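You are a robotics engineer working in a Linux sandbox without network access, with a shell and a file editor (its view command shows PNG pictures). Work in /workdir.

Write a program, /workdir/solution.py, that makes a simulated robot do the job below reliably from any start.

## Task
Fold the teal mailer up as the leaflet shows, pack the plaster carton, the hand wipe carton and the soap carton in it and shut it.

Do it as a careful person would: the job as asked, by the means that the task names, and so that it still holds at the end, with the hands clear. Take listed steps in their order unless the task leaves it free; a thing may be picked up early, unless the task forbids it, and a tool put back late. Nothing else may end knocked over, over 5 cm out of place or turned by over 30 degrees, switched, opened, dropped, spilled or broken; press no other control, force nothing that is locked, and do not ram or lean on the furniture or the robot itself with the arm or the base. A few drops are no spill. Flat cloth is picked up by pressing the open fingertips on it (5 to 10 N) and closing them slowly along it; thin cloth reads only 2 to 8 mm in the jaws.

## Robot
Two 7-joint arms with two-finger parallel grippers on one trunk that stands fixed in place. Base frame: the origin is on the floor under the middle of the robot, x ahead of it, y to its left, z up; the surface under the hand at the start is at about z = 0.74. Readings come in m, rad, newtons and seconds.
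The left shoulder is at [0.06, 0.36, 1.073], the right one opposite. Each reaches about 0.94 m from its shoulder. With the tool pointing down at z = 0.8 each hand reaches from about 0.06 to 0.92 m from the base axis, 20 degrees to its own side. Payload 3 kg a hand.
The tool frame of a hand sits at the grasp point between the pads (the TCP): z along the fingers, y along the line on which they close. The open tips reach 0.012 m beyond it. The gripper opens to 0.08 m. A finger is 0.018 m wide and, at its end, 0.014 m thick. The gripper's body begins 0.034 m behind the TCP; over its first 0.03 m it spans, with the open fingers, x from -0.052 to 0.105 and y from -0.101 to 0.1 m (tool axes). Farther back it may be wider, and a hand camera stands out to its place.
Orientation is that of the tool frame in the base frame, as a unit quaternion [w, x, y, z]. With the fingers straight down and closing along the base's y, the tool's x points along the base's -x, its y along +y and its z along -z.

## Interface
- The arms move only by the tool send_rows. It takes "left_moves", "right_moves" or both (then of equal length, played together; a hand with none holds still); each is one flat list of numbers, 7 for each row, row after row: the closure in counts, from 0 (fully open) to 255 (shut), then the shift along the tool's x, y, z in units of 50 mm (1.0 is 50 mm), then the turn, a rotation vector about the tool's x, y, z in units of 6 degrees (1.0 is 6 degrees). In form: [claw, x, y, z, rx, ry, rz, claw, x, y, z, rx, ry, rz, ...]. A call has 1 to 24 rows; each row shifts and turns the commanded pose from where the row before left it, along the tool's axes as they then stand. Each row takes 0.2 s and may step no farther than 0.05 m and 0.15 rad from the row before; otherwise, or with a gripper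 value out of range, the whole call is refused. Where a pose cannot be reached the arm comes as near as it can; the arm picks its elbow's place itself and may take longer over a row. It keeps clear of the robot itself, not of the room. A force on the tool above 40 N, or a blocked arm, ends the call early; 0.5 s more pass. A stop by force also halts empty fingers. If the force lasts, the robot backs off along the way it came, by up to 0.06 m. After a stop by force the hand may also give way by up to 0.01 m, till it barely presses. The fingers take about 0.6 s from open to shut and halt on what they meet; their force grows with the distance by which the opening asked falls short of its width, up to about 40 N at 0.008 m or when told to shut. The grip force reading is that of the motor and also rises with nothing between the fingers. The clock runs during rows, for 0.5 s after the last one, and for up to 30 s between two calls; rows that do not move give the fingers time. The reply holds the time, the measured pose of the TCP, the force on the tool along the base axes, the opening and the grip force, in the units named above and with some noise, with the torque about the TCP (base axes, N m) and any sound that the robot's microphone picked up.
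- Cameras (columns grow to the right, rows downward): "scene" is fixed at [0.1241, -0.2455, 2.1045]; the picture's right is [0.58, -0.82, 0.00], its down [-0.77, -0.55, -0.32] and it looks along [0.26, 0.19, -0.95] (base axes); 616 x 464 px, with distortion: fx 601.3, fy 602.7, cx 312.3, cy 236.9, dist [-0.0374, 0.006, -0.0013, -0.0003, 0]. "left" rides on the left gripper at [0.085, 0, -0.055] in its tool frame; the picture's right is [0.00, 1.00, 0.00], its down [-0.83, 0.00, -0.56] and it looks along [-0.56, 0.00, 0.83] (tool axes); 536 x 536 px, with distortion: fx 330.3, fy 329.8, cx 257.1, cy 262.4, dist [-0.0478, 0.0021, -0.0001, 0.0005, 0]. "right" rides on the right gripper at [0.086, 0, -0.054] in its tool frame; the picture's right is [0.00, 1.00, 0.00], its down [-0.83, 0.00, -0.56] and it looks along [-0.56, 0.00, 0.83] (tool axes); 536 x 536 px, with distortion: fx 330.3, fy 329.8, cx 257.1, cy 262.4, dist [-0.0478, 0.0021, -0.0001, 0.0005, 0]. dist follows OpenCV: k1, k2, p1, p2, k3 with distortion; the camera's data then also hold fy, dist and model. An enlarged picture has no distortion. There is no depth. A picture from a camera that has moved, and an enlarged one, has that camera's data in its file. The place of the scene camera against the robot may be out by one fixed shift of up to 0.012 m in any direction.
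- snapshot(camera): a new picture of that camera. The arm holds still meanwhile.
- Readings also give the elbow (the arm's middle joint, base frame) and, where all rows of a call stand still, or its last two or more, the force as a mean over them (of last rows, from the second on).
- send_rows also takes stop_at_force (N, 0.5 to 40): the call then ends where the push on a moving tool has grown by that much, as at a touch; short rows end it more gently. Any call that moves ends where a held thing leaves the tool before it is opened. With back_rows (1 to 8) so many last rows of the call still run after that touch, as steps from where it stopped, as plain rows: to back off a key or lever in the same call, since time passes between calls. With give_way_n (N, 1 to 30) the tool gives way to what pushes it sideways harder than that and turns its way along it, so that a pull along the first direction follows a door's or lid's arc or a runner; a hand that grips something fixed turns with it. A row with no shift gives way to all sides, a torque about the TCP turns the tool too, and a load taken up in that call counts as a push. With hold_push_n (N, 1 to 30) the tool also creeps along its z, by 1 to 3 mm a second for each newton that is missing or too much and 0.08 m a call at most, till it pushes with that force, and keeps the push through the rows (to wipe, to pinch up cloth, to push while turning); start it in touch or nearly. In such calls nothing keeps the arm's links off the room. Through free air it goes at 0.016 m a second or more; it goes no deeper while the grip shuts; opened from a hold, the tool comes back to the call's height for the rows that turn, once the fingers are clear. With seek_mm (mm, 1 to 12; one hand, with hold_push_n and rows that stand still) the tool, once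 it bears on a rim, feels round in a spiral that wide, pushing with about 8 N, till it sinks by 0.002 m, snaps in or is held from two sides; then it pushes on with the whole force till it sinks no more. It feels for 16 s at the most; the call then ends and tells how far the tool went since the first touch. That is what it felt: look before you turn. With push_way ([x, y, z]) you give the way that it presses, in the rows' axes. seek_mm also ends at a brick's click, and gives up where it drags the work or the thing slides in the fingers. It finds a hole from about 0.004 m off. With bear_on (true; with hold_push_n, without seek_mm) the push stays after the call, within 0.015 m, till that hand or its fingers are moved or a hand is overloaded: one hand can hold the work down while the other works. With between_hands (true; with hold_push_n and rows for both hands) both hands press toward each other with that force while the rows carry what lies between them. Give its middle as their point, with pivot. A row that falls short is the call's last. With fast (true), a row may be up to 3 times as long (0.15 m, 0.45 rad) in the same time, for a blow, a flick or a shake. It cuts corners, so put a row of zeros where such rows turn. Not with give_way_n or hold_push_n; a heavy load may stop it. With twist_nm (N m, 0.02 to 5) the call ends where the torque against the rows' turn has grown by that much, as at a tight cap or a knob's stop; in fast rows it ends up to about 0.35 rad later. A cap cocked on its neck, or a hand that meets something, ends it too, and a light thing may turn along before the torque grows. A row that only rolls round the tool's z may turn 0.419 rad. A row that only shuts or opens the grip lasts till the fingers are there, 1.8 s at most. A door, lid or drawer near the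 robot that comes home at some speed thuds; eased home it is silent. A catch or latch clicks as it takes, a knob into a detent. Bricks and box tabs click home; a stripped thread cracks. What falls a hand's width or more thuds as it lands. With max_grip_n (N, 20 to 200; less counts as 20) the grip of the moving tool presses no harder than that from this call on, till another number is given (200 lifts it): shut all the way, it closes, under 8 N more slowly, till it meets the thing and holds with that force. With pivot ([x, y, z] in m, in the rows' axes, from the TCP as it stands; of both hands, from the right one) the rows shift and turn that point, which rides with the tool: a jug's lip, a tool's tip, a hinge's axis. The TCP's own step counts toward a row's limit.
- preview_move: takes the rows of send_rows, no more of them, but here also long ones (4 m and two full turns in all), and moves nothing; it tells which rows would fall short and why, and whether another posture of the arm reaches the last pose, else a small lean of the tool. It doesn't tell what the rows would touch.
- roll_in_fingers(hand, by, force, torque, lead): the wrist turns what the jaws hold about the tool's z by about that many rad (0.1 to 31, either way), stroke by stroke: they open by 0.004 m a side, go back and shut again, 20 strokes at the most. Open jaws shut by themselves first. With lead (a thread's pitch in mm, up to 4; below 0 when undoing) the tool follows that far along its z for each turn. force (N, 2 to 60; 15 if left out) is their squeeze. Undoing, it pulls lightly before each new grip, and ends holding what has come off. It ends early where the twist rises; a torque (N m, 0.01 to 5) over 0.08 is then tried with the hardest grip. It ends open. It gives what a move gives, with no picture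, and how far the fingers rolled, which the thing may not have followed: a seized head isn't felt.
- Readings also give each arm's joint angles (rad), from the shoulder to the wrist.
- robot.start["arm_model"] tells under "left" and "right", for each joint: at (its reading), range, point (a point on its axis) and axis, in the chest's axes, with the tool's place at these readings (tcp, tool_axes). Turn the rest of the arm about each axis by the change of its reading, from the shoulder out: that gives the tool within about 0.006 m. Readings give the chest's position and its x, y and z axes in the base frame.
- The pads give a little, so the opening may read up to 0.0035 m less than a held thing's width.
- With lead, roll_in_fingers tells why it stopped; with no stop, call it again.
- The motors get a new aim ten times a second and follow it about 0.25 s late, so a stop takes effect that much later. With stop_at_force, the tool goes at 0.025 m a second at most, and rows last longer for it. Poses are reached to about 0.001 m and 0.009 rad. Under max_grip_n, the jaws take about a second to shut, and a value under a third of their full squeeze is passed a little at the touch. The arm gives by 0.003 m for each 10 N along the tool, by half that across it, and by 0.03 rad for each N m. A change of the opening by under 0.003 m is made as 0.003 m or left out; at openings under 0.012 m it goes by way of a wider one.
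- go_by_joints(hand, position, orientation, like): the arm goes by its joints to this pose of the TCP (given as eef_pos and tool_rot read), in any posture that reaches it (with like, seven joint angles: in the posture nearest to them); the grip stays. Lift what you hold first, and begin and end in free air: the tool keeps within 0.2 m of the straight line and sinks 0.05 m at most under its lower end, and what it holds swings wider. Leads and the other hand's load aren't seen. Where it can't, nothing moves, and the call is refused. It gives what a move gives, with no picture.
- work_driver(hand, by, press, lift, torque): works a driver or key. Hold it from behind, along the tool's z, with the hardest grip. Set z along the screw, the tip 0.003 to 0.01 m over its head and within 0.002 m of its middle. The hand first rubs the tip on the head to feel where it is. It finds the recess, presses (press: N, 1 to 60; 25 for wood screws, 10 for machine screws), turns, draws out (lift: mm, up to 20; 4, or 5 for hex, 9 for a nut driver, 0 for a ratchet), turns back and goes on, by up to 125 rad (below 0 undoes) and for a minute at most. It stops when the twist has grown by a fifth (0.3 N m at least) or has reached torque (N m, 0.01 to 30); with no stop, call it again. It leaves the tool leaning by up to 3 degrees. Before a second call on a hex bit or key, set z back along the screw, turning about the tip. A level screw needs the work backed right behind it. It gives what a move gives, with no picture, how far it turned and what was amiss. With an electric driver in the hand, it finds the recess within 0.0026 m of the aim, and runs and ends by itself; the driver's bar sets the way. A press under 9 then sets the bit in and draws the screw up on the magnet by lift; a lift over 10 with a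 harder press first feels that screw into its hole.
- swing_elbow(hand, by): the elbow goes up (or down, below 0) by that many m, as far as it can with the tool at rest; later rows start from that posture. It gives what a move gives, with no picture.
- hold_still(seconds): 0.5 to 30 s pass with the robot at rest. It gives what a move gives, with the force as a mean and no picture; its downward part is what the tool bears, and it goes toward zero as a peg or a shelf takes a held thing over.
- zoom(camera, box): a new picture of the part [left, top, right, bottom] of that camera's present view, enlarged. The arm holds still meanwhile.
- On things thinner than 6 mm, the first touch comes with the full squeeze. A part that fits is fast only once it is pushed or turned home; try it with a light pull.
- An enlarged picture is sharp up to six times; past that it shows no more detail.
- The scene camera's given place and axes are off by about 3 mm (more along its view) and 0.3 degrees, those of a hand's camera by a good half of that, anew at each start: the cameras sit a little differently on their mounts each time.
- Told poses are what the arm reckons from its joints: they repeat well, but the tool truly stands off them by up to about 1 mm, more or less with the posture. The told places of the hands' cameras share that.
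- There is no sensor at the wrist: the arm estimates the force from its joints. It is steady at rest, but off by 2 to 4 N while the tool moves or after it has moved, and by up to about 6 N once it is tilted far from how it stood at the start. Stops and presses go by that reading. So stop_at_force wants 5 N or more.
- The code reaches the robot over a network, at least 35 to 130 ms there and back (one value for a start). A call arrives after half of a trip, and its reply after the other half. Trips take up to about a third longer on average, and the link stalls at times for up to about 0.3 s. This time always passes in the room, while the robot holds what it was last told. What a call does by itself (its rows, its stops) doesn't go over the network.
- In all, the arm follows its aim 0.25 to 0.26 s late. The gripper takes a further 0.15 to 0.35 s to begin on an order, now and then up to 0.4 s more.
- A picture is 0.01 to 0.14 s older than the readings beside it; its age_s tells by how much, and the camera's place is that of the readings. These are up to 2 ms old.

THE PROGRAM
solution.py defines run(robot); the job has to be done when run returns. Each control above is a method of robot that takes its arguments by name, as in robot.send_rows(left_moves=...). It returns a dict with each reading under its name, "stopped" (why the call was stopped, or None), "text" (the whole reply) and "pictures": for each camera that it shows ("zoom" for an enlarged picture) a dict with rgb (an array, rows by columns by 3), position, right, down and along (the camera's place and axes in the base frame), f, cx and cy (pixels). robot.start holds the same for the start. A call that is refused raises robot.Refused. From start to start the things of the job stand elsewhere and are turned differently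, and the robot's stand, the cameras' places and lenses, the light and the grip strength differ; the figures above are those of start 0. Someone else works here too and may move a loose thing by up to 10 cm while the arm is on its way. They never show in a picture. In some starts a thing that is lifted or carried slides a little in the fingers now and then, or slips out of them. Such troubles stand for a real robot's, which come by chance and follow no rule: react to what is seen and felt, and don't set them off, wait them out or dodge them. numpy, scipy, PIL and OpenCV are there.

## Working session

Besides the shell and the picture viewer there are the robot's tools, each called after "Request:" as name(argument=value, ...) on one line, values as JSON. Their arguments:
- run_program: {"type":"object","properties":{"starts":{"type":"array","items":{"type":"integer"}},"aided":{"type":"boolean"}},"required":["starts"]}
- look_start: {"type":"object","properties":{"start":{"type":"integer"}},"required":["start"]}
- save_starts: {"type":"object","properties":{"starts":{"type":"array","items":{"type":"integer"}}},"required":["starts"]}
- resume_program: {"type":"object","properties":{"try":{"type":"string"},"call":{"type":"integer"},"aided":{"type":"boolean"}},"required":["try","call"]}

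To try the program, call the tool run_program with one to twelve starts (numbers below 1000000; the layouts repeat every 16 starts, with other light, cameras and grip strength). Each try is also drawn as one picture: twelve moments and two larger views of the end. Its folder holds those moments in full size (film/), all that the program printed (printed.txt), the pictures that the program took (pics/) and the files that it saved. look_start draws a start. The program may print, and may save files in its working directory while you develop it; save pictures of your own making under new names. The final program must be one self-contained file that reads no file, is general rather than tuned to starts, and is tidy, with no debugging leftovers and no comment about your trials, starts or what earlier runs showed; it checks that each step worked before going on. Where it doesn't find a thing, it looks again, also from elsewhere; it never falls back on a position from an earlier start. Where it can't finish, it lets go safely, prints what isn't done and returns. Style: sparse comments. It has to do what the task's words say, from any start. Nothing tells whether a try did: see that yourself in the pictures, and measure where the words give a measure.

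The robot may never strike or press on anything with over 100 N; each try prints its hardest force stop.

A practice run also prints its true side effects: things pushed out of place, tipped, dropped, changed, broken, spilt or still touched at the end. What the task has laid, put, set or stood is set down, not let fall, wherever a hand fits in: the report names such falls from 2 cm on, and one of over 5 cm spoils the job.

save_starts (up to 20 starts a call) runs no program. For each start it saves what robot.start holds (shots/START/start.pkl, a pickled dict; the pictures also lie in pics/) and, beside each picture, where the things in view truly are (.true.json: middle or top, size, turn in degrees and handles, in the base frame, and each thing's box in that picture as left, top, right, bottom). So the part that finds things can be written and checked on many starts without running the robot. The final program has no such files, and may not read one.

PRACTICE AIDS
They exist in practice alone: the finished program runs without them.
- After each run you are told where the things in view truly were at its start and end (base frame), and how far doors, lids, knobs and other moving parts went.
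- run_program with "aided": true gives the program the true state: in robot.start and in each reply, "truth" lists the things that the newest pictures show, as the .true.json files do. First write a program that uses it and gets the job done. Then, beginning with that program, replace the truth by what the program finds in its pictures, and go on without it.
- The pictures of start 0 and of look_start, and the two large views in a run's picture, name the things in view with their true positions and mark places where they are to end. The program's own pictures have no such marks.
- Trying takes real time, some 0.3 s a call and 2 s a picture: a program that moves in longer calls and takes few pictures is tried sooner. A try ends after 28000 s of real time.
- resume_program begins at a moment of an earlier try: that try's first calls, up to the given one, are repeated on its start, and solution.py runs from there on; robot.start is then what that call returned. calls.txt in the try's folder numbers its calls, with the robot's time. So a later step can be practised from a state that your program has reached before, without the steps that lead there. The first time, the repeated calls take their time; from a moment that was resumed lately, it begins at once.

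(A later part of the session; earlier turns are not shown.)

```bash
cd /workdir && cat src/c_poses.py src/e_run.py src/z_dev.py src/x_lid.py src/x_slip.py src/r_state.py dev/res.py dev/ed.py
```

```text
# Fingers are held a little askew wherever they press, so that they touch with one corner.
PLUMB = upright(-90)
HOLDING = rz(8) @ ry(5) @ rx(-31) @ upright(90)
BACKING = rz(4) @ ry(2) @ rx(-28) @ upright(90)
LEADING_CORNER = TIP * [-1, 1, 1]


def corner(frame, point, axes, toward=(0, 0, -1)):
    """The pose that puts at point the corner of the shut fingertips that reaches farthest along toward."""
    signs = np.append(np.sign(np.array(toward) @ axes[:, :2] + 1e-9), 1)
    return frame.pose(point - axes @ (signs * TIP), axes)


def pusher(crease, y, z, lean=0):
    """Shut fingers outside a flap, their leading corner at y, z. The flap lies along -y of crease."""
    axes = rz(-4) @ ry(-2) @ rx(lean - 2) @ PLUMB
    return crease.pose((0, y, z) - axes @ LEADING_CORNER, axes)


def on_face(crease, angle, radius, lean):
    return pusher(crease, -radius * cos(angle) - 1.5 * sin(angle), 1.5 + radius * sin(angle) - 1.5 * cos(angle), lean)


def behind_flap(crease, length, angle, lap=12):
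    """Leaning fingers that carry a flap's edge while it is low and push on its face once it is steep."""
    lean = np.interp(angle, [70, 120], [28, 32])
    if angle >= 90 - lean:
        return on_face(crease, angle, length - lap, lean)
    y = -length * cos(angle) - 1.5 * sin(angle) + lap * sin(lean)
    z = 1.5 + length * sin(angle) - 1.5 * cos(angle) - lap * cos(lean)
    return pusher(crease, y, max(z, 1.5 + 18 * sin(lean)), lean)


def on_tuck(box, hinge, slope, x, out=36, lean=0):
    """Jaws across the tuck flap, which starts at hinge (y, z) and rises at slope."""
    axes = rx(slope - 90) @ ry(lean) @ upright(180)
    return box.pose((x, hinge[0] + out * cos(slope), hinge[1] + out * sin(slope)), axes)


def on_front(box, side, angle, lift=0, out=40, aside=1):
    """Jaws across the front wall, set and leaning away from the side that is worked on."""
    axes = rx(90 - angle) @ ry(-side * 20 * aside) @ upright(90 + 90 * side)
    return box.pose((-side * (10 + 40 * aside), -59 - out * cos(angle), 1.5 + out * sin(angle) + lift), axes)


def behind_ear(box, side, wall, wall_angle, angle):
    """Shut fingers on the outer face of an ear; wall is -1 for the front and 1 for the back, under the wing."""
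    early = np.interp(angle, [30, 110], [1, 0]) * (wall > 0)
    axes = rx(22 + 8 * early) @ ry(side * (20 + 8 * early)) @ PLUMB if wall > 0 else ry(side * 18) @ PLUMB
    wall_angle += 6 * np.clip(angle / 30, 0, 1) * (wall_angle < 82)
    up = np.array([0, wall * cos(wall_angle), sin(wall_angle)])
    inward, outward = np.array([0, -wall * sin(wall_angle), cos(wall_angle)]), np.array([side, 0, 0])
    along, normal = outward * cos(angle) + inward * sin(angle), inward * cos(angle) - outward * sin(angle)
    x, y, z = normal @ axes
    standoff = 1.5 + 9 * abs(x) + 15 * abs(y) + max(0, -19 * z)
    tip = np.array([side * 97.3, wall * 59, 1.5]) + 34 * up + (36 + 6 * early) * along - standoff * normal
    return box.pose(tip - TIP[2] * axes[:, 2], axes)


def astride_side(box, side, inside, z, jaws, lean=0):
    """Jaws across a side wall, the leading edge of the inner fingertip that far inside its crease."""
    offset = ry(side * lean) @ [-side * (jaws / 2 + TIP[1]), 0, -TIP[2]]
    return box.pose((side * (100.7 - inside), 0, z) - offset, ry(side * lean) @ PLUMB)


def behind_side(box, side, outer, roll, jaws):
    """The inner finger on the outside of a side flap that stands at outer and is curled by roll."""
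    slope = outer + roll
    reach, lap = (62, 15) if slope < 90 else (48, 0)
    inside = min(3, roll / 3) - 61 * cos(outer) - reach * cos(slope)
    z = 61 * sin(outer) + reach * sin(slope) - lap
    return astride_side(box, side, inside, z, jaws, np.interp(slope, [90, 135], [20, 0]))


def round_curl(box, side, outer):
    """Leaning jaws round a side flap that is curled already, the outer finger on its outer wall."""
    return astride_side(box, side, 38 - 44 * cos(outer), 24.5 + 44 * sin(outer), 32, 30)


def at_wing(box, side, outside, ahead, jaws=46, slope=90):
    """Level jaws pointing in from the side, the front fingertip outside the wing's crease and ahead of the lid."""
    up, forward = np.array([0, cos(slope), sin(slope)]), np.array([0, -sin(slope), cos(slope)])
    place = np.array([side * (89.5 + outside + TIP[2]), 61.6, 59.4]) + 66 * up + (ahead - jaws / 2) * forward
    return box.pose(place, tool((-side, 0, 0), up))


def behind_lid(box, slope, tuck, gap=0):
    """Shut fingers on the foot of the tuck flap: pushing there bears the box down, so that it does not slide."""
    y, z = tuck_spot(slope, tuck, 15, gap + 9 * abs(sin(slope + tuck - 152)))
    return box.pose((0, y, z) - TIP[2] * BACKING[:, 2], BACKING)


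def tuck_spot(slope, tuck, radius, gap=0):
    """The y and z of a point off the outside of the tuck flap, with the lid at slope."""
    way, gap = slope + tuck, gap + 1.5
    return np.array([60 + 114.6 * cos(slope) + radius * cos(way) + gap * sin(way),
                     59.5 + 114.6 * sin(slope) + radius * sin(way) - gap * cos(way)])


def steering_spot(slope, tuck, radius, gap=0):
    """Where the inner corner of the front fingertip is when that fingertip touches the tuck flap."""
    return tuck_spot(slope, tuck, radius, gap + max(0, 14 * sin(208 - slope - tuck)))


def over_lid(box, spot, jaws, finger=-1, lean=28):
    """Open jaws leaning to the front, the inner corner of the front (-1) or the rear (1) fingertip at spot."""
    along, across = np.array([0, sin(lean), -cos(lean)]), np.array([0, cos(lean), sin(lean)])
    return box.pose((0, *spot) - finger * jaws / 2 * across - TIP[2] * along, rz(3) @ tool(along, (-1, 0, 0)))


def in_nook(blank, pair, side, gap, z, turn=45):
    """Shut fingers, set slantwise, in one of two opposite nooks of the flat blank between an ear and a side flap."""
    x, y = np.array([153, 56.5]) + TIP[:2].sum() * cos(45) + gap
    lean = ry(-2.5 * side) @ rx(-1.5 * side * pair)
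    return blank.pose((side * x, -side * pair * y, z), lean @ upright(turn))


def plan_drags(blank, goal):
    """Lists of places to drag the blank along, each with the pair of nooks that keeps the arms apart."""
    drags, hub = [], goal.sub(0, 55).origin
    while len(drags) < 4:
        want = wrap(goal.yaw - blank.yaw)
        lines = {pair: (blank.yaw - 23 * pair) % 180 for pair in SIDES}
        turns = {pair: np.clip(want, 19 - line, 161 - line) for pair, line in lines.items() if 16 < line < 164}
        pair = min(turns, key=lambda pair: abs(want - turns[pair]))
        turn, start = turns[pair], blank.sub(0, 55)
        stops = [start] + [Frame(500, hub[1], blank.yaw + turn * part) for part in (0, 1) if abs(want) > 15]
        stops += [goal.sub(0, 55)] * int(abs(want - turn) < 1)
        places = [a.toward(b, part).sub(0, -55) for a, b in zip(stops, stops[1:]) for part in np.linspace(
            0, 1, 2 + int(np.linalg.norm(b.origin - a.origin) / 20 + abs(wrap(b.yaw - a.yaw)) / 6))[1:]]
        drags.append((pair, [blank] + places))
        if abs(want - turn) < 1:
            break
        blank = places[-1]
    return drags


def clearance(points, name, carton):
    """How far a carton lies from the nearest of some points."""
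    beyond = np.abs(carton.local(points)[:, :2]) - np.array(CARTONS[name][:2]) / 2
    return np.linalg.norm(np.maximum(beyond, 0), axis=1).min()
def work(job):
    stages = [('finding the mailer and the cartons', job.get_bearings), ('laying the blank ready', job.lay_ready),
              ('folding the front and back walls up', job.do_long_walls), ('folding the ears in', job.do_ears),
              ('rolling the side walls over', job.do_side_walls), ('packing the cartons', job.do_cartons),
              ('folding the wings in', job.do_wings), ('shutting the lid', job.do_lid)]
    setbacks, unsure = 0, False
    while stages and setbacks < 3:
        try:
            if unsure:
                job.look()
            stages[0][1]()
            stages, unsure = stages[1:], False
        except (Snag, GiveUp) as trouble:
            print('trouble:', trouble)
            job.arms.let_go()
            setbacks, unsure = setbacks + 1, job.flat is not None
    print('not done: ' + ', '.join(name for name, _ in stages) if stages else 'done')


def run(robot):
    work(Job(robot))
import pickle, time
np.set_printoptions(precision=1, suppress=True, linewidth=220)
TN = {'front wall': 'front', 'back wall': 'back', 'lid': 'lid', 'tuck flap': 'tuck'}
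for _s, _n in ((1, 'right'), (-1, 'left')):
    for _a, _b in (('front ear', 'front ear'), ('back ear', 'back ear'), ('lid wing', 'wing'), ('outer wall', 'outer'), ('wall top', 'top'), ('inner wall', 'inner')): TN[_n + ' ' + _a] = (_b, _s)
CURL = {}
def short(n): return n[0].upper() if isinstance(n, str) else 'lr'[n[1] > 0] + ''.join(w[0] for w in n[0].split())
def true_state(truth, old):
    T = {t['name'].replace('teal mailer ', ''): t for t in truth}
    if 'teal mailer' not in T: return None
    PIV = {'left outer wall': (-100.7, 0), 'right outer wall': (100.7, 0), 'front wall': (0, -59), 'back wall': (0, 59)}
    FL = {'left wall top': (-158.7, 0), 'right wall top': (158.7, 0), 'left inner wall': (-165.6, 0), 'right inner wall': (165.6, 0), 'lid': (0, 117), 'tuck flap': (0, 231.6)}
    A = [(0, 0)]; B = [T['teal mailer']['centre'][:2]]
    for n, v in {**PIV, **FL}.items():
        if n in T and (n in PIV or T[n]['pivot'][2] < 0.7425): A.append(v); B.append(T[n]['pivot'][:2])
    A = np.array(A); B = 1000 * np.array(B); a = A - A.mean(0); c = B - B.mean(0)
    y = np.degrees(np.arctan2((a[:, 0] * c[:, 1] - a[:, 1] * c[:, 0]).sum(), (a * c).sum())) if len(A) > 2 else T['teal mailer']['yaw']
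    m = Mailer(Frame(*(B.mean(0) - rz(y)[:2, :2] @ A.mean(0)), y), {**old.fold, **{TN[n]: t['now'] for n, t in T.items() if n in TN and 'top' not in n and 'inner' not in n}})
    for s, n in ((1, 'right'), (-1, 'left')):
        for k in ('wall top', 'inner wall'): CURL[n, k] = T[n + ' ' + k]['now'] if n + ' ' + k in T else CURL.get((n, k), old.fold['inner', s] / 2)
        m.fold['inner', s] = CURL[n, 'wall top'] + CURL[n, 'inner wall']
    m.tilt = T['teal mailer']['tilt']; m.seen = [TN[n] for n in T if n in TN and 'top' not in n]; return m
class Spy:
    """Logs pictures, truth and moves."""
    def __init__(s, robot): s.r = robot; s.start = robot.start; s.shots = []; s.log = open('moves.txt', 'w'); s.job = None; s.n = 0; s.old = {}; s.clock = 0
    def __getattr__(s, k):
        if k == 'Refused': return s.r.Refused
        def f(**kw):
            r = getattr(s.r, k)(**kw); s.n += 1; s.clock = r.get('clock', s.clock)
            if k == 'snapshot':
                p = dict(r['pictures'][kw['camera']]); s.shots.append(dict(n=s.n, cam=kw['camera'], pic=p, truth=r.get('truth') or [])); return r
            import sys; fr = sys._getframe(1)
            while fr.f_code.co_name in ('call', 'send', 'move', 'hop', 'dwell', 'pinch', 'press', 'reach'): fr = fr.f_back
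            o = '%d t%.0f %s:%d' % (s.n, s.clock, fr.f_code.co_name, fr.f_lineno); B = s.job.box
            for h in HANDS:
                if h + '_moves' in kw or k != 'send_rows' or r[h + '_eef_pos'][2] < 0.9:
                    p = 1000 * np.array(r[h + '_eef_pos']) - TABLE
                    o += ' %s%s e%.1f F%s o%.0f' % (h[0], B.local(p).round().astype(int), np.linalg.norm(p - (sys._getframe(2).f_locals['ways'][h][-1] if h + '_moves' in kw else s.job.arms.told[h])[0]), (np.array(r[h + '_contact_force']) @ B.axes).round().astype(int), 1000 * r[h + '_opening'])
            m = true_state(r.get('truth') or [], s.job.mailer)
            if m:
                new = {n: m.fold[n] for n in m.seen if abs(m.fold[n] - s.old.get(n, 0)) >= 1.5}; s.old.update(new)
                o += ' ' + ' '.join('%s=%.0f' % (short(n), v) for n, v in new.items()) + ' M%s %.0f t%d' % (B.local(m.frame.origin)[:2].round().astype(int), wrap(m.frame.yaw - B.yaw), m.tilt)
            for ln in r['text'].split('\n'):
                if ln.strip() and not ln.startswith(('clock', 'left_', 'right_', 'chest', 'left joints', 'right joints', 'stopped', 'stops so far')): o += ' | ' + ln[:140]
            if r['stopped']: o += ' STOP ' + r['stopped'][:90]
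            print(o, file=s.log, flush=True); return r
        return f
USE_TRUTH = False
def run(robot):
    spy = Spy(robot); job = spy.job = Job(spy); looks = []; last = {}; out = open('looks.txt', 'w'); G = globals(); real = G.get('locate')
    def loc(mailer, views):
        shots = spy.shots[-len(views):]; t = true_state(sum((s['truth'] for s in shots), []), mailer); t0 = time.time()
        m = real(mailer, views) if real else None
        looks.append(dict(shots=[s['n'] for s in shots], prior=(*mailer.frame.origin[:2], mailer.frame.yaw, dict(mailer.fold)), mounts=job.mounts, span=job.span, cartons={n: (*f.origin[:2], f.yaw) for n, f in job.cartons.items()}, found=m and (*m.frame.origin[:2], m.frame.yaw, dict(m.fold)), true=t and (*t.frame.origin[:2], t.frame.yaw, t.fold, t.seen, t.tilt)))
        b = t if USE_TRUTH else m or mailer
        o = 'look@%d t%.0f (%.0f %.0f %.1f) ' % (spy.n, spy.clock, *b.frame.origin[:2], b.frame.yaw) + ' '.join('%s=%.0f' % (short(n), b.fold[n]) for n in b.fold if abs(b.fold[n] - last.get(n, 0)) > 3); last.update(b.fold)
        if m: o += ' q%.2f %.0fs' % (agreement(m, views), time.time() - t0)
        if m and t: o += ' ERR %s %.1f ' % (t.frame.local(m.frame.origin)[:2], wrap(m.frame.yaw - t.frame.yaw)) + ' '.join('%s%+.0f' % (short(n), m.fold[n] - t.fold[n]) for n in t.seen if abs(m.fold[n] - t.fold[n]) > 5)
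        print(o + ('' if m or not real else ' LOST'), file=out, flush=True)
        return Mailer(t.frame, t.fold) if USE_TRUTH else m
    G['locate'] = loc
    try:
        if robot.start['clock'] > 1:
            st = RESUME; spy.n = st['n']; job.mounts, job.span = {h: np.array(v) for h, v in st['mounts'].items()}, st['span']; job.cartons = {n: Frame(*v) for n, v in st['cartons'].items()}; job.mailer = Mailer(Frame(*st['prior'][:3]), st['prior'][3]); G.get('EXP') or job.look()
            skip = job.get_bearings = lambda: None; mid = np.clip(np.mean(job.span), -110, 0); job.flat, job.facing = Frame(510, mid - 50, -20), Frame(530, mid, -90); F = job.fold
            if F['tuck'] > 10 or F['front'] > 10: job.lay_ready = skip
            if F['back ear', 1] > 40 or F['front ear', 1] > 40: job.do_long_walls = skip
            if F['outer', 1] > 20: job.do_ears = skip
            if F['wing', 1] > 40: job.do_side_walls = job.do_cartons = skip
            if F['wing', -1] > 80: job.do_wings = skip
        if G.get('EXP'): return EXP(job, spy)
        work(job)
    except (GiveUp, Snag) as e: print('GAVE UP', repr(e)); job.arms.let_go()
    finally:
        pickle.dump(dict(shots=spy.shots, looks=looks), open('log.pkl', 'wb'))
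def EXP(job, spy):
    job.look()
    def show(tag):
        job.view('right'); T = {t['name']: t for s in spy.shots[-3:] for t in s['truth']}; m = true_state(list(T.values()), job.mailer)
        print(tag, ' '.join('%s %s %.0f' % (n[:5], m.frame.local(1000 * np.array(T[n]['centre']) - TABLE).round(), wrap(T[n]['yaw'] - m.frame.yaw, 180)) for n in CARTONS if n in T))
    show('before')
    real = job.move
    def mv(ways, **k):
        real(ways, **k)
        if 'right' in ways and job.arms.told['right'][0][2] < 100: job.robot.snapshot(camera='scene'); job.robot.snapshot(camera='left'); job.robot.snapshot(camera='right'); T = {t['name']: t for s in spy.shots[-3:] for t in s['truth']}; print(' '.join('%s=%.0f' % (''.join(w[0] for w in n.split()[2:]), t['now']) for n, t in T.items() if 'now' in t), 'tilt', T.get('teal mailer', {}).get('tilt'))
    job.move = mv; job.shut_lid()
SLIPS = {'plaster carton': [(60, 93), (0, 93)], 'hand wipe carton': [(175, 93), (30, 93)], 'soap carton': [(-40, 93)]}
def EXP(job, spy):
    job.look(); real_pack = job.pack
    def pack(name):
        if not SLIPS[name]: return real_pack(name)
        x, z = SLIPS[name].pop(0); job.taken_up = None; hand = job.pick(name); job.taken_up = name
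        job.move({hand: [at_height(job.arms.told[hand], z), job.box.pose((x, 4, z), PLUMB)]}); job.move({hand: job.arms.told[hand]}, jaws=70, wait=2); job.move({hand: job.arms.told[hand]}, jaws=0, wait=2)
        raise Snag('test slip at %d' % x)
    job.pack = pack; job.do_cartons()
RESUME = {'mounts': {'left': [0.6040870183100687, 0.943067342175764, 0.6367017134776118, -0.06165195053911247, -0.034338021766392356, -0.0863369534899431], 'right': [-1.4743402230461462, 1.5191936745392494, -0.2969066558324996, -0.0490040900256111, -0.05080885510061665, 0.05514633164112646]}, 'span': [-380.0, 422.0], 'cartons': {}, 'prior': [513.4572925287953, -29.26979742246211, -21.139712839772898, {'front': 89.5, 'back': 89.5, 'lid': 31.27625555897962, 'tuck': 45.38034696516415, ('front ear', 1): 90.0, ('back ear', 1): 90.0, ('wing', 1): 92.02105745477026, ('outer', 1): 89.29219379448406, ('inner', 1): 180.0, ('front ear', -1): 90.0, ('back ear', -1): 90.0, ('wing', -1): 91.57316149769966, ('outer', -1): 90.27574240252677, ('inner', -1): 180.0}], 'n': 379}
"""res.py RUN CALL: write src/r_state.py for resuming at the look that ends at CALL."""
import sys, pickle
run, call = sys.argv[1], int(sys.argv[2])
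looks = pickle.load(open('/workdir/runs/%s/log.pkl' % run, 'rb'))['looks']
l = [l for l in looks if l['shots'][-1] <= call][-1]
best = l.get('found') or l['true']
st = dict(mounts={h: [float(x) for x in v] for h, v in l['mounts'].items()}, span=[float(s) for s in l['span']], cartons={n: [float(x) for x in v] for n, v in l['cartons'].items()},
          prior=[float(x) for x in best[:3]] + [{k: float(v) for k, v in best[3].items()}], n=call)
open('/workdir/src/r_state.py', 'w').write('RESUME = ' + repr(st) + '\n'); print(l['shots'], st['prior'][:3])
def sub(path, *pairs):
    path = '/workdir/src/' + path; s = open(path).read()
    for a, b in zip(pairs[::2], pairs[1::2]):
        assert s.count(a) == 1, (path, a, s.count(a)); s = s.replace(a, b)
    open(path, 'w').write(s)
def between(path, a, b, new):
    path = '/workdir/src/' + path; s = open(path).read(); i = s.index(a); j = s.index(b, i) if b else len(s); open(path, 'w').write(s[:i] + new + s[j:])
```

```bash
cd /workdir && sed -n 1,330p src/d_job.py
```

```text
WORKER = {1: 'right', -1: 'left'}
SIDE_NAMES = {1: 'right', -1: 'left'}
# name: (x in the box where it is lowered, x where it is let go, height of the TCP there)
PACKING = {'plaster carton': (0, -41, 27.5), 'hand wipe carton': (30, -11, 35), 'soap carton': (40, 40, 35)}
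PALM_ON_WALLS = 26.5
EAR_FOLDED = 76


class Job:
    def __init__(self, robot):
        self.robot, self.arms = robot, Arms(robot)
        self.move, self.hop = self.arms.move, self.arms.hop
        self.mounts = {hand: np.zeros(6) for hand in HANDS}
        self.mailer, self.cartons, self.lying_at, self.last_look = Mailer(Frame(540, -60, 0)), {}, {}, []
        self.span = self.flat = self.facing = self.taken_up = None

    @property
    def box(self):
        return self.mailer.frame

    @property
    def fold(self):
        return self.mailer.fold

    def view(self, hand):
        return View(self.robot.snapshot(camera=hand)['pictures'][hand], hand, self.mounts[hand])

    def views(self, poses):
        self.reach(poses, jaws=80)
        return [self.view(hand) for hand in poses]

    def survey_poses(self, shift=0):
        return {hand: (np.array([540 - abs(shift), shift - 60 + 287 * s, 330]), rx(19 * s) @ upright(90 * s))
                for hand, s in HANDS.items()}

    def look_poses(self, turn=0):
        points = self.mailer.rims()
        x, y, z = (points.min(axis=0) + points.max(axis=0)) / 2
        return {hand: (np.array([min(x, 570) + 140 * cos(100 + turn), y + 140 * s * sin(100 + turn), 270 + 0.6 * z]),
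                       upright((100 + turn) * s)) for hand, s in HANDS.items()}

    def rest_pose(self, hand):
        return np.array([450, self.box.origin[1] + 400 * HANDS[hand], 300]), upright(100 * HANDS[hand])

    def reach(self, goals, jaws=0):
        """Bring hands to their work and the other one out of the way; if the arms meet, part them first."""
        goals = {hand: goals.get(hand) or self.rest_pose(hand) for hand in HANDS}
        try:
            self.hop(goals, jaws)
        except Snag:
            self.hop({hand: self.rest_pose(hand) for hand in HANDS})
            self.arms.elbows_out()
            self.hop(goals, jaws)
        self.arms.elbows_out()

    def look(self):
        for turn in (0, 25):
            self.last_look = self.views(self.look_poses(turn))
            mailer = locate(self.mailer, self.last_look)
            if mailer is None:
                self.mailer = search(self.mailer, self.views(self.survey_poses(turn)))
                continue
            moved, self.mailer = np.linalg.norm(mailer.frame.origin - self.box.origin), mailer
            if moved < 50 or turn:
                return
        raise GiveUp('finding the mailer')

    def achieve(self, what, done, action, tries=3):
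        """Do a step, look, and do it again until it is seen to have worked."""
        while not done():
            tries -= 1
            if tries < 0:
                raise GiveUp(what)
            try:
                action()
            except Snag as snag:
                print('%s: %s' % (what, snag))
                self.arms.let_go()
            self.look()

    def lies_at(self, place, within=15):
        turn = abs(wrap(self.box.yaw - place.yaw))
        return np.linalg.norm(self.box.origin - place.origin) < within and turn < within / 3

    def get_bearings(self):
        """Find the work area, the blank and the cartons, and calibrate the cameras on the blank."""
        for hand, pose in self.survey_poses().items():
            self.arms.unfold(hand, pose)
        for shift in (0, 60, -60):
            views = self.views(self.survey_poses(shift))
            self.span = table_end(views[1], -1), table_end(views[0], 1)
            self.mailer = search(self.mailer, views)
            if None not in self.span and agreement(refine(self.mailer, views), views) > 0.6:
                break
        else:
            raise GiveUp('finding the mailer')
        x, y, _ = self.box.point((0, 55, 0))
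        views += self.views({hand: (np.array([min(x, 570) - 90, y + 190 * s, 300]), upright(180))
                             for hand, s in HANDS.items()})
        views += self.views(self.look_poses())
        self.mailer, self.mounts = calibrate(shuffle(self.mailer, views, (4, 2)), views)
        if agreement(self.mailer, views) < 0.6:
            raise GiveUp('finding the mailer')
        self.cartons = {name: self.find(name, views) for name in CARTONS}
        middle = np.clip(np.mean(self.span), -110, 0)
        self.flat, self.facing = Frame(510, middle - 50, -20), Frame(530, middle, -90)

    def in_box(self, point):
        return self.mailer.locked(-1) and np.all(np.abs(self.box.local(point)[:2]) < (95, 55))

    def spot(self, name, views):
        """A carton on the table, on the floor of the box or on another carton in it."""
        fit = find_carton(name, views, self.span)
        if fit[0] is not None and self.in_box(fit[0].origin):
            return min((find_carton(name, views, self.span, z) for z in (3, 3 + CARTON_HEIGHT)), key=lambda f: f[1])
        return fit

    def find(self, name, views=()):
        place, miss = self.spot(name, views)
        for shift in (0, -90, 90):
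            if miss < 6:
                break
            place, miss = self.spot(name, self.views(self.survey_poses(shift)))
        if place is None:
            raise GiveUp('finding the ' + name)
        return place

    def rake(self, hand, name, place):
        """An upright hand cannot come down close to its arm's base, so push a carton there away from it."""
        x, y, _ = place.origin
        aside = y - 360 * HANDS[hand]
        if np.hypot(x - 60, aside) > 318:
            return place
        goal, axes = 60 + np.sqrt(350 ** 2 - aside ** 2), upright(180) @ ry(32)
        behind = np.abs(place.axes[0, :2]) @ CARTONS[name][:2] / 2
        self.reach({hand: (np.array([x - behind - 20, y, 100]), axes)}, jaws=24)
        self.move({hand: at_height(self.arms.told[hand], 23)}, step=15, retries=0)
        self.move({hand: (np.array([goal - behind - 5, y, 23]), axes)}, step=10, retries=0)
        self.move({hand: (np.array([goal - behind - 15, y, 100]), axes)})
        return Frame(goal, y, place.yaw)

    def pick(self, name):
        """Take a carton across its width, looking again from just above it. Returns the hand."""
        place, width = self.cartons.pop(name, None) or self.find(name, self.last_look), CARTONS[name][1]
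        hand = 'left' if place.origin[1] > self.box.origin[1] else 'right'
        place = self.rake(hand, name, place)

        def above(z):
            middle = 180 - 15 * HANDS[hand]
            return place.point((0, 0, z)), upright(middle + wrap(place.yaw - middle, 180))

        self.reach({hand: above(130)}, jaws=80)
        for look in range(5):
            seen, miss = self.spot(name, [self.view(hand)])
            if seen is None or look == 4:
                raise Snag('the %s is not where it was seen' % name)
            moved, place = np.linalg.norm(seen.origin - place.origin), seen
            if moved < 6 and miss < 3 and look:
                break
            self.move({hand: above(85)})
        grip = above(GRIP_HEIGHT)
        if self.mailer.locked(-1) and np.linalg.norm(place.origin - self.box.origin) < 215:
            grip[0][2] = max(grip[0][2], PALM_ON_WALLS)
        self.move({hand: above(78)}, jaws=width + 12, wait=1)
        if not self.arms.feel(hand, grip):
            raise Snag('no room for the fingers beside the %s' % name)
        self.move({hand: grip}, jaws=0, wait=3)
        if abs(self.arms.opening(hand) + 1.5 - width) > 4:
            raise Snag('the %s is not held across its width' % name)
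        self.move({hand: above(48)}, step=15)
        return hand

    def park(self, name, place):
        hand = self.pick(name)
        spot = place.point((0, 0, 0)), upright(place.yaw)
        self.move({hand: at_height(spot, 48)}, step=30)
        self.move({hand: at_height(spot, GRIP_HEIGHT + 1)}, step=7)
        self.move({hand: at_height(spot, GRIP_HEIGHT + 1)}, jaws=80, wait=3)
        self.move({hand: at_height(spot, 90)})
        self.cartons[name] = self.find(name, [self.view(hand)])

    def working_room(self):
        """Points on the table that the mailer or a low part of a hand will pass over."""
        blank = PATTERN.point[::2]
        blank = np.vstack([blank, blank * 0.6, blank * 0.25])
        room = [self.flat.point(blank), self.flat.point([(x, y, 0) for x in (-10, 40) for y in (-245, -165, 320, 370)])]
        for pair, places in plan_drags(self.box, self.flat):
            room += [place.point(blank) for place in places]
            room += [[in_nook(place, pair, side, 15, 0)[0] for side in SIDES] for place in (places[0], places[-1])]
        room += [self.flat.toward(self.facing, part).point(blank[blank[:, 1] < 130]) for part in np.linspace(0, 1, 9)]
        beside = [(x, y) for x in (245, 300, 360) for y in (-50, -10)] + [(200, 110), (250, 75), (300, 70)]
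        return np.vstack(room + [self.facing.point([(side * x, y, 0) for side in SIDES for x, y in beside])])

    def make_room(self):
        """Set the cartons that lie in the way aside."""
        room = self.working_room()
        self.cartons = {name: self.cartons.get(name) or self.find(name) for name in CARTONS}
        for name in list(CARTONS) * 3:
            here = self.cartons[name]
            if clearance(room, name, here) > 15:
                continue
            others = np.array([place.point((x, 0, 0)) for other, place in self.cartons.items() if other != name
                               for x in (-25, 0, 25)])

            def cost(spot):
                lack = max(0, 35 - clearance(room, name, spot)) + max(0, 62 - clearance(others, name, spot))
                return 30 * lack + np.linalg.norm(spot.origin - here.origin)

            left = here.origin[1] > self.box.origin[1]
            ys = self.span[1] - np.arange(32, 200, 15) if left else self.span[0] + np.arange(42, 200, 15)
            spot = min((Frame(x, y, 180) for x in range(390, 720, 20) for y in ys), key=cost)
            try:
                self.park(name, spot)
            except Snag as snag:
                print('setting the %s aside: %s' % (name, snag))
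                self.arms.let_go()
                self.cartons[name] = self.find(name)

    def drag_blank(self):
        """Carry the flat blank between a fingertip of each hand, just clear of the table."""
        pair, places = plan_drags(self.box, self.flat)[0]
        sides = dict(zip(HANDS, sorted(SIDES, key=lambda side: -in_nook(self.box, pair, side, 0, 0)[0][1])))
        yaw = self.box.yaw + sum(wrap(b.yaw - a.yaw) for a, b in zip(places, places[1:])) / 2
        turns = {hand: 45 + 90 * round((azimuth - yaw - 45) / 90) for hand, azimuth in zip(HANDS, (135, 205))}
        lift = dict.fromkeys(HANDS, 13.3)

        def ways(*stops):
            return {hand: [in_nook(place, pair, sides[hand], gap, lift[hand] + z, turns[hand])
                           for place, gap, z in stops] for hand in HANDS}

        self.reach({hand: way[0] for hand, way in ways((self.box, 8, 50)).items()})
        self.move(ways((self.box, 8, 7)))
        self.move(ways((self.box, 8, 0), (self.box, 5, 0)), step=2)
        for hand in HANDS:
            lift[hand] += 13.3 - self.arms.pose(hand)[0][2]
        self.move(ways((self.box, 2, 0), *[(place, 2, 0) for place in places]), step=7, retries=0)
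        self.move(ways((places[-1], 7, 1), (places[-1], 7, 90)))
        self.mailer.frame = places[-1]

    def press(self, hand, frame, x, y, axes, force):
        """Hold the card down with a fingertip; the arm gives by about 1 mm for 2.7 N."""
        self.move({hand: corner(frame, (x, y, 7), axes)})
        idle, z = self.arms.force(hand)[2], 3 - force / 2.8
        for _ in range(3):
            self.move({hand: corner(frame, (x, y, z), axes)}, step=2)
            lack = force - self.arms.force(hand)[2] + idle
            if lack < 2.5:
                return
            z -= lack / 2.6

    def felt(self, hand, crease):
        p, axes = self.arms.pose(hand)
        return crease.local(p + axes @ LEADING_CORNER)

    def overfold(self, hand, crease, length, start, top, dwell):
        """Card springs back by about half, and less when it is held a while."""
        self.move({hand: [behind_flap(crease, length, a) for a in (*np.arange(start, top - 10, 9), top - 10,
                                                                   top - 6, top - 3, top)]})
        if dwell:
            self.arms.dwell(dwell)
        self.move({hand: [behind_flap(crease, length, a) for a in range(top - 10, 50, -12)]
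                   + [pusher(crease, -length, 45, 28)]})

    def raise_tuck(self):
        """Prise the tuck flap up by its edge; it is the handle for the long walls."""
        crease, length, bite = self.box.sub(0, 231.6, 180), 52, 6.5
        if self.fold['tuck'] > 16:
            self.reach({'left': pusher(crease, -90, 110, 28), 'right': corner(crease, (0, 56, 110), HOLDING)})
            self.press('right', crease, 0, 56, HOLDING, 16)
            self.move({'left': pusher(crease, -72, 11, 28)})
            self.overfold('left', crease, length, self.fold['tuck'] - 4, 120, 0)
            return self.fold.update(tuck=57)
        self.reach({'left': pusher(crease, -length - 30, 110), 'right': corner(crease, (0, 56, 110), HOLDING)})
        self.move({'left': [pusher(crease, -length - 8, 50), pusher(crease, -length - 5, 4)]})
        self.move({'left': pusher(crease, -length - 5, -1.5)}, step=2)
        table = self.felt('left', crease)[2]
        self.press('right', crease, 0, 56, HOLDING, 19)
        y = -length + bite + 1
        for _ in range(3):
            self.move({'left': pusher(crease, y, table)}, step=2)
            edge = self.felt('left', crease)[1]
            if y - edge > bite - 1:
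                break
            y = edge + bite + 1
        crease = crease.sub(0, edge + length)

        def arc(angle, depth, lean=0):
            return pusher(crease, (depth - length) * cos(angle), table + (length - depth) * sin(angle), lean)

        # The edge slips off the finger at first, but keeps enough of a kink for a second bite.
        self.move({'left': [arc(a, bite) for a in np.linspace(0, 30, 9)[1:]]})
        self.move({'left': [arc(a, depth) for a, depth in zip(np.linspace(30, 9, 6), (bite, bite, bite, 3, 0, -4))]
                   + [raised(arc(0, -5), 3)]})
        self.move({'left': [raised(arc(0, depth), 0.3) for depth in (-4, 5)]}, step=2)
        self.move({'left': [raised(arc(a, np.interp(a, [16, 40], [5, 13]), np.interp(a, [0, 16], [0, 28])), 0.3)
                            for a in (4, 8, 12, 16, 22, 30, 40, 50, 60)]})
        self.move({'right': raised(self.arms.told['right'], 2)}, step=2)
        self.overfold('left', crease, length, 68, 120, 0)
        self.fold.update(tuck=57)

    def tuck_hinge(self):
        """The y and z of the tuck flap's crease, and the flap's slope."""
        back, slope = self.fold['back'], self.fold['back'] + self.fold['lid']
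        return ((59 + 58 * cos(back) + 114.6 * cos(slope), 1.5 + 58 * sin(back) + 114.6 * sin(slope)),
                slope + self.fold['tuck'])

    def hoist(self, spot, axes, crease, x, top, twist, low):
        """Hold the card down at spot and swing what lies beyond the crease up by the tuck flap, then down to low."""
        box, (hinge, slope) = self.box, self.tuck_hinge()
        slope, start = max(65, slope), np.degrees(np.arctan2(hinge[1] - 1.5, hinge[0] - crease))

        def swung(angle, out=36):
            place = crease + (231.3 - crease) * cos(angle), 1.5 + (231.3 - crease) * sin(angle)
            return on_tuck(box, place, np.interp(angle, [start, top], [slope, twist]), x, out)

        self.reach({'left': on_tuck(box, hinge, slope, x, 120), 'right': corner(box, (*spot, 110), axes)},
                   jaws={'left': 36, 'right': 0})
        self.press('right', box, *spot, axes, 15.5)
        self.move({'left': on_tuck(box, hinge, slope, x)}, step=20)
        self.pinch('left')
        self.move({'left': [swung(a) for a in (*np.arange(start + 5, top, 5), *np.arange(top, low - 1, -5))]})
        self.move({'left': swung(low)}, jaws=50, wait=3)
        self.move({'left': swung(low, 110)})

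    def pinch(self, hand):
        self.move({hand: self.arms.told[hand]}, jaws=0, wait=3)
        if self.arms.opening(hand) > 7:
            raise Snag('the %s hand holds more than the card' % hand)

    def crease_front(self):
```

```bash
cd /workdir && sed -n 331,614p src/d_job.py
```

```text
        axes = rz(6) @ ry(3) @ rx(22) @ PLUMB
        self.hoist((0, -88), axes, -59, 30, 60, 110, 15)
        self.move({'right': corner(self.box, (0, -88, 3.5), axes)}, step=2)
        self.move({'right': corner(self.box, (0, -135, 60), axes)}, step=15)
        self.fold.update(front=18)

    def fold_front(self):
        crease = self.box.sub(22, -59)
        self.reach({'right': pusher(crease, -90, 110, 28), 'left': corner(crease, (0, 72, 110), HOLDING)})
        self.press('left', crease, 0, 72, HOLDING, 16)
        self.move({'right': pusher(crease, -80, 30, 28)})
        self.move({'right': [pusher(crease, -75, 11, 28), behind_flap(crease, 58, 18)]}, step=15)
        self.overfold('right', crease, 58, 18, 154, 6)
        self.fold.update({'front': 86, ('front ear', 1): -12, ('front ear', -1): -12})

    def crease_back(self):
        self.hoist((-38, -26), rz(6) @ ry(3) @ rx(-3) @ PLUMB, 59, 50, 85, 105, 45)
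        self.fold.update(back=35, lid=0, tuck=35)

    def fold_back(self):
        """Push the back wall over from under the lid."""
        crease, axes = self.box.sub(-36, 59, 180), rz(6) @ ry(3) @ rx(-3) @ PLUMB
        self.reach({'left': pusher(crease, -215, 45, 38), 'right': corner(self.box, (-38, -26, 110), axes)})
        self.press('right', self.box, -38, -26, axes, 16)
        self.move({'left': pusher(crease, -150, 45, 38)})
        self.move({'left': pusher(crease, -12, 50, 40)}, step=8)
        self.move({'left': [on_face(crease, a, 52, 42) for a in np.linspace(98, 139, 12)]})
        self.arms.dwell(6)
        self.move({'left': [on_face(crease, a, 52, 42) for a in range(133, 80, -12)] + [pusher(crease, -170, 45, 38)]},
                  step=20)
        self.fold.update(back=68, lid=-27, tuck=33)

    def hold_front(self, side, worker=None, aside=1):
        """Pinch the front wall with the hand that does not work on this side; returns the hand and its poses."""
        hand, angle = WORKER[-side], self.fold['front']

        def held(lift=-2, out=40, box=self.box, angle=max(90, angle + 1)):
            return on_front(box, side, angle, lift, out, aside)

        self.reach({hand: held(0, 110, self.box.sub(0, -30 * (aside < 1)), angle), WORKER[side]: worker},
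                   jaws={hand: 36, WORKER[side]: 0})
        self.move({hand: [held(0, 90, angle=angle), held(0, angle=angle)]}, step=20)
        self.pinch(hand)
        self.move({hand: held()}, step=3)
        return hand, held

    def leave_front(self, hand, held):
        self.move({hand: held(0, box=self.box)}, jaws=36, wait=3)
        self.move({hand: [held(0, 90, self.box), held(0, 150, self.box.sub(0, -40))]})

    def carry(self, goal):
        hand, held = self.hold_front(1, aside=0.35 if self.mailer.locked(-1) else 1)
        self.move({hand: [held(2, box=self.box.toward(goal, part)) for part in np.linspace(0, 1, 17)[1:]]
                   + [held(0, box=goal)]})
        self.mailer.frame = goal
        self.leave_front(hand, held)

    def fold_ears(self, side):
        box, hand = self.box, WORKER[side]
        grip = self.hold_front(side, box.pose((side * 210, -70, 160), PLUMB))
        for wall, name, wall_angle in ((-1, 'front ear', 90), (1, 'back ear', self.fold['back'] - 3)):
            if self.fold[name, side] > EAR_FOLDED:
                continue
            start = min(self.fold[name, side], 0) - (12 if wall > 0 else 20)
            angles = *np.arange(start, 91, 15), *range(100, 151, 10)
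            way = [behind_ear(box, side, wall, wall_angle, a) for a in angles]
            beside = way[0][0] + box.axes @ (side * 45 * (wall > 0), 0, 0), way[0][1]
            self.move({hand: [raised(beside, 70), beside] + way})
            self.arms.dwell(4)
            way = [behind_ear(box, side, wall, wall_angle, a) for a in np.linspace(150, 50, 7)[1:]]
            self.move({hand: way + [raised(way[-1], 70)]})
            self.fold[name, side] = 86
        self.move({hand: box.pose((side * 210, -70, 160), PLUMB)})
        self.leave_front(*grip)

    def raise_side(self, side):
        """Lift the box a little, so that a finger gets under the side flap, and stand the flap up."""
        hand, crease = WORKER[side], self.box.sub(side * 100.7, -31 - 14 * side, side * 90)
        holder, held = self.hold_front(side, pusher(crease, -150, 110, 28))
        self.move({holder: held(42), hand: pusher(crease, -150, 20, 28)}, step=20)
        self.move({hand: [pusher(crease, -135, 10.5, 28)] + [behind_flap(crease, 125, a, 15) for a in (9, 14)]}, step=8)
        self.move({holder: [held(lift) for lift in (30, 20, 12, 6, 2, 0, -2)]})
        self.move({hand: [behind_flap(crease, 128 - 0.2 * a, a, 15) for a in np.linspace(14, 88, 15)]})
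        self.move({hand: [behind_flap(crease, 113, a, 15) for a in np.linspace(88, 36, 7)]
                   + [pusher(crease, -130, 75, 28)]})
        self.fold['outer', side] = 39
        self.leave_front(holder, held)

    def hold_tuck(self, side, worker):
        """Stand the back wall upright by twisting the tuck flap; its ear would jam the side flap otherwise."""
        hand, box, (hinge, slope) = WORKER[-side], self.box, self.tuck_hinge()

        def held(out=34, hinge=(104, 166), slope=125):
            p, axes = on_tuck(box, hinge, slope, -side * 50, out, -side * 20)
            return p, axes @ rz(90 - 90 * side)

        self.reach({hand: held(100, hinge, slope), WORKER[side]: worker}, jaws={hand: 60, WORKER[side]: 0})
        self.move({hand: held(34, hinge, slope)}, step=20)
        self.pinch(hand)
        self.move({hand: held()}, step=8)
        return hand, held

    def roll_side(self, side):
        """Curl the side flap over the ears, then lock it."""
        box, hand, outer = self.box.sub(0, -4), WORKER[side], self.fold['outer', side]
        curled, by_tuck = self.fold['inner', side] > 40, self.fold['back'] < 81
        if curled:
            way = [round_curl(box, side, a) for a in np.linspace(outer - 12, 88, 12)]
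        else:
            way = [behind_side(box, side, a, 0, 0) for a in np.linspace(outer - 6, 64, 5)]
        ready = way[0][0] + box.axes @ (side * 25, 0, 45), way[0][1]
        holder, held = self.hold_tuck(side, ready) if by_tuck else self.hold_front(side, ready)
        self.move({hand: way}, jaws=32 * curled, step=15)
        if not curled:
            self.move({hand: [behind_side(box, side, 64, 0, width) for width in (12, 24, 36, 46)]}, jaws=46, wait=2)
            self.move({hand: [behind_side(box, side, a, 0, 46) for a in (72, 80, 88)]
                       + [behind_side(box, side, 90, a, 46) for a in (10, 20, 30, 45, 55, 65, 75, 85)]}, step=15)
        self.lock_side(box, side)
        if by_tuck:
            self.move({holder: held()}, jaws=60, wait=3)
            self.move({holder: held(100)})
        else:
            self.leave_front(holder, held)

    def lock_side(self, box, side):
        """Squeeze the curled flap to line its tabs up, and press on it with the palm until they click."""
        hand = WORKER[side]
        wide = self.arms.jaws[hand]

        def astride(jaws, z):
            return astride_side(box, side, 13 + 0.83 * jaws, z, jaws)

        self.move({hand: astride(wide, 24)}, step=6, retries=0)
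        self.move({hand: astride(wide, 18)}, step=3)
        self.move({hand: [astride(width, 18) for width in np.linspace(wide, 9, 5)[1:]]}, jaws=0, wait=3)
        self.arms.clicked = False
        for _ in range(8):
            self.move({hand: astride(9, 17)}, jaws=0, step=4, wait=5, max_grip_n=20)
            self.move({hand: astride(9, 8)}, step=1.2)
            self.move({hand: astride(9, 7)}, jaws=26, step=0.2, max_grip_n=200)
            if self.arms.clicked:
                self.fold.update({'front': 89.5, 'back': 89.5, ('outer', side): 90, ('inner', side): 180,
                                  ('front ear', side): 90, ('back ear', side): 90})
                break
            self.move({hand: astride(9, 17)}, step=4)
        else:
            self.move({hand: astride(70, 24)}, jaws=76, step=12)
            self.fold.update({('outer', side): 50, ('inner', side): 112})
        self.move({hand: raised(self.arms.told[hand], 100)})

    def pack(self, name):
        """Set a carton on the floor of the box; the second one pushes the first aside to make room."""
        self.taken_up = None
        hand, self.taken_up = self.pick(name), name
        box, (x, end, z), side = self.box, PACKING[name], -HANDS[hand]
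        if sum(at for other, at in self.lying_at.items() if other != name) > 0:
            x, end = -x, -end

        def at(x, z, y=4):
            return box.pose((x, y, z), PLUMB)

        inside = self.in_box(self.arms.told[hand][0])
        way = [at_height(self.arms.told[hand], 70), at(x, 70)] if inside else at(side * 260, 48)
        self.move({hand: way}, step=30)
        reach = overhang(name, self.view(hand), self.arms.pose(hand))
        if reach is None:
            raise Snag('the %s is no longer held' % name)
        y = 4 + np.clip(reach - CARTONS[name][0] / 2, -15, 15)
        over_wall = [] if inside else [at(side * 170, 93, y), at(x, 93, y), at(x, 75, y)]
        self.move({hand: over_wall + [at(x, z + 20, y)]}, step=35)
        self.arms.feel(hand, [at(x, z, y), at(end, z, y)])
        self.move({hand: self.arms.told[hand]}, jaws=self.arms.opening(hand) + 9, wait=3)
        self.taken_up = None
        self.move({hand: at_height(self.arms.told[hand], 90)})

    def packed(self, name):
        """A carton that has slipped from the fingers into the box is still to be taken up and set down."""
        place, _ = find_carton(name, self.last_look, self.span, 3)
        if name == self.taken_up or place is None or not self.in_box(place.origin):
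            return False
        self.lying_at[name] = self.box.local(place.origin)[0]
        return True

    def fold_wing(self, side):
        """Sweep the wing forward with one finger, then squeeze it toward the lid between both."""
        box, hand, slope = self.box, WORKER[side], min(65, self.fold['back'] + self.fold['lid'])

        def at(*numbers, **others):
            return at_wing(box, side, *numbers, **others)

        grip = self.hold_front(side, at(120, -32, slope=slope), aside=0.35)
        self.move({hand: at(36, -32, slope=slope)}, step=20, jaws=46)
        self.move({hand: [at(36, -14, slope=a) for a in np.linspace(slope, 90, 4)]}, step=12)
        self.move({hand: [at(*spot) for spot in ((36, 0), (34, 12), (29, 26), (20, 34), (10, 35), (2, 34), (-8, 33),
                                                 (-18, 32), (-27, 30))]}, step=8)
        self.move({hand: [at(-30, 25, 32), at(-34, 17, 18)]}, jaws=18, step=4, wait=3)
        self.arms.dwell(6)
        self.move({hand: at(-28, 32)}, jaws=46, step=4, wait=1)
        self.move({hand: [at(-15, 36), at(5, 36), at(90, 36)]}, step=15)
        self.fold.update({('wing', side): 91, 'lid': -5})
        self.leave_front(*grip)

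    def tip_lid(self):
        """Crease the lid forward, so that it hangs over the box."""
        slope, tuck = self.fold['back'] + self.fold['lid'], self.fold['tuck']
        self.reach({'left': behind_lid(self.box, slope, tuck, 25)})
        self.move({'left': [behind_lid(self.box, a, tuck) for a in np.linspace(slope, 148, 20)]}, step=8, wait=3)
        self.move({'left': [behind_lid(self.box, a, tuck) for a in np.linspace(148, 100, 6)]})
        self.fold.update(lid=24)

    def shut_lid(self):
        """One hand backs the box; the other steers the tuck flap in with one finger, then presses with the other."""
        box, now = self.box, (self.fold['back'] + self.fold['lid'], self.fold['tuck'])

        def backing(y, z):
            return corner(box, (0, y, z), BACKING, (0, -1, -1))

        self.reach({'left': backing(85, 130)})
        self.move({'left': backing(70, 28)})
        self.move({'left': backing(61.5, 28)}, step=4)
        self.arms.elbows_out()
        self.hop({'right': over_lid(box, steering_spot(*now, 32, 25), 42)}, jaws=42)
        curling = now, (124, 52), (130, 62), (133, 72), (135, 84), (137, 96), (139, 108), (141, 116), (146, 116)
        spots = [steering_spot(*np.maximum(now, stage), 32) for stage in curling]
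        spots += [steering_spot(*stage) for stage in ((151, 116, 31), (155, 114, 29), (159, 110, 26), (163, 104, 23))]
        self.move({'right': [over_lid(box, spot, 42) for spot in spots]}, step=6)
        y, z = spots[-1] + (42 * cos(28), 42 * sin(28) - 3)
        self.move({'right': over_lid(box, (y, z), 42, 1)}, step=3)
        self.move({'right': [over_lid(box, (y, z), width, 1) for width in (42, 52, 62, 72)]}, jaws=72, wait=2)
        self.move({'right': over_lid(box, (y - 10, 66), 72, 1, 20)}, step=5)
        self.move({'right': over_lid(box, (y - 10, 58), 72, 1, 20)}, step=2)
        self.arms.dwell(5)
        self.move({'right': over_lid(box, (y - 20, 110), 72, 1, 20), 'left': backing(80, 40)}, step=6)
        self.fold.update(lid=90, tuck=90)

    def folded(self, what, crease, angle, action, tries=3):
        self.achieve(what, lambda: self.fold[crease] > angle, action, tries)

    def bring(self, place):
        self.achieve('turning the mailer', lambda: self.lies_at(place, 30), lambda: self.carry(place))

    def lay_ready(self):
        self.make_room()
        self.look()
        self.achieve('moving the blank', lambda: self.lies_at(self.flat), self.drag_blank, tries=7)

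    def do_long_walls(self):
        if self.fold['back'] < 20:
            self.folded('raising the tuck flap', 'tuck', 42, self.raise_tuck, tries=5)
        self.folded('creasing the front wall', 'front', 12, self.crease_front)
        self.folded('folding the front wall up', 'front', 76, self.fold_front)
        self.folded('creasing the back wall', 'back', 22, self.crease_back)
        self.folded('folding the back wall up', 'back', 60, self.fold_back)

    def do_ears(self):
        self.bring(self.facing)
        for side in SIDES:
            ears = ('front ear', side), ('back ear', side)
            self.achieve('folding the %s ears in' % SIDE_NAMES[side],
                         lambda: min(self.fold[ear] for ear in ears) > EAR_FOLDED, lambda: self.fold_ears(side))

    def do_side_walls(self):
        for side in SIDES:
            self.bring(self.facing)
            self.folded('raising the %s side wall' % SIDE_NAMES[side], ('outer', side), 25,
                        lambda: self.raise_side(side))
            self.achieve('locking the %s side wall' % SIDE_NAMES[side],
                         lambda: self.mailer.locked(side), lambda: self.roll_side(side))

    def do_cartons(self):
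        self.bring(self.facing)
        for name in PACKING:
            self.achieve('packing the ' + name, lambda: self.packed(name), lambda: self.pack(name), tries=4)

    def do_wings(self):
        self.bring(self.facing)
        for side in SIDES:
            self.folded('folding the %s wing in' % SIDE_NAMES[side], ('wing', side), 83, lambda: self.fold_wing(side))

    def do_lid(self):
        if self.fold['lid'] < 5:
            self.bring(Frame(510, -30, -20))
        self.folded('tipping the lid forward', 'lid', 15, self.tip_lid)
        self.achieve('shutting the lid', lambda: self.fold['lid'] > 84 and self.fold['tuck'] > 80, self.shut_lid)
```

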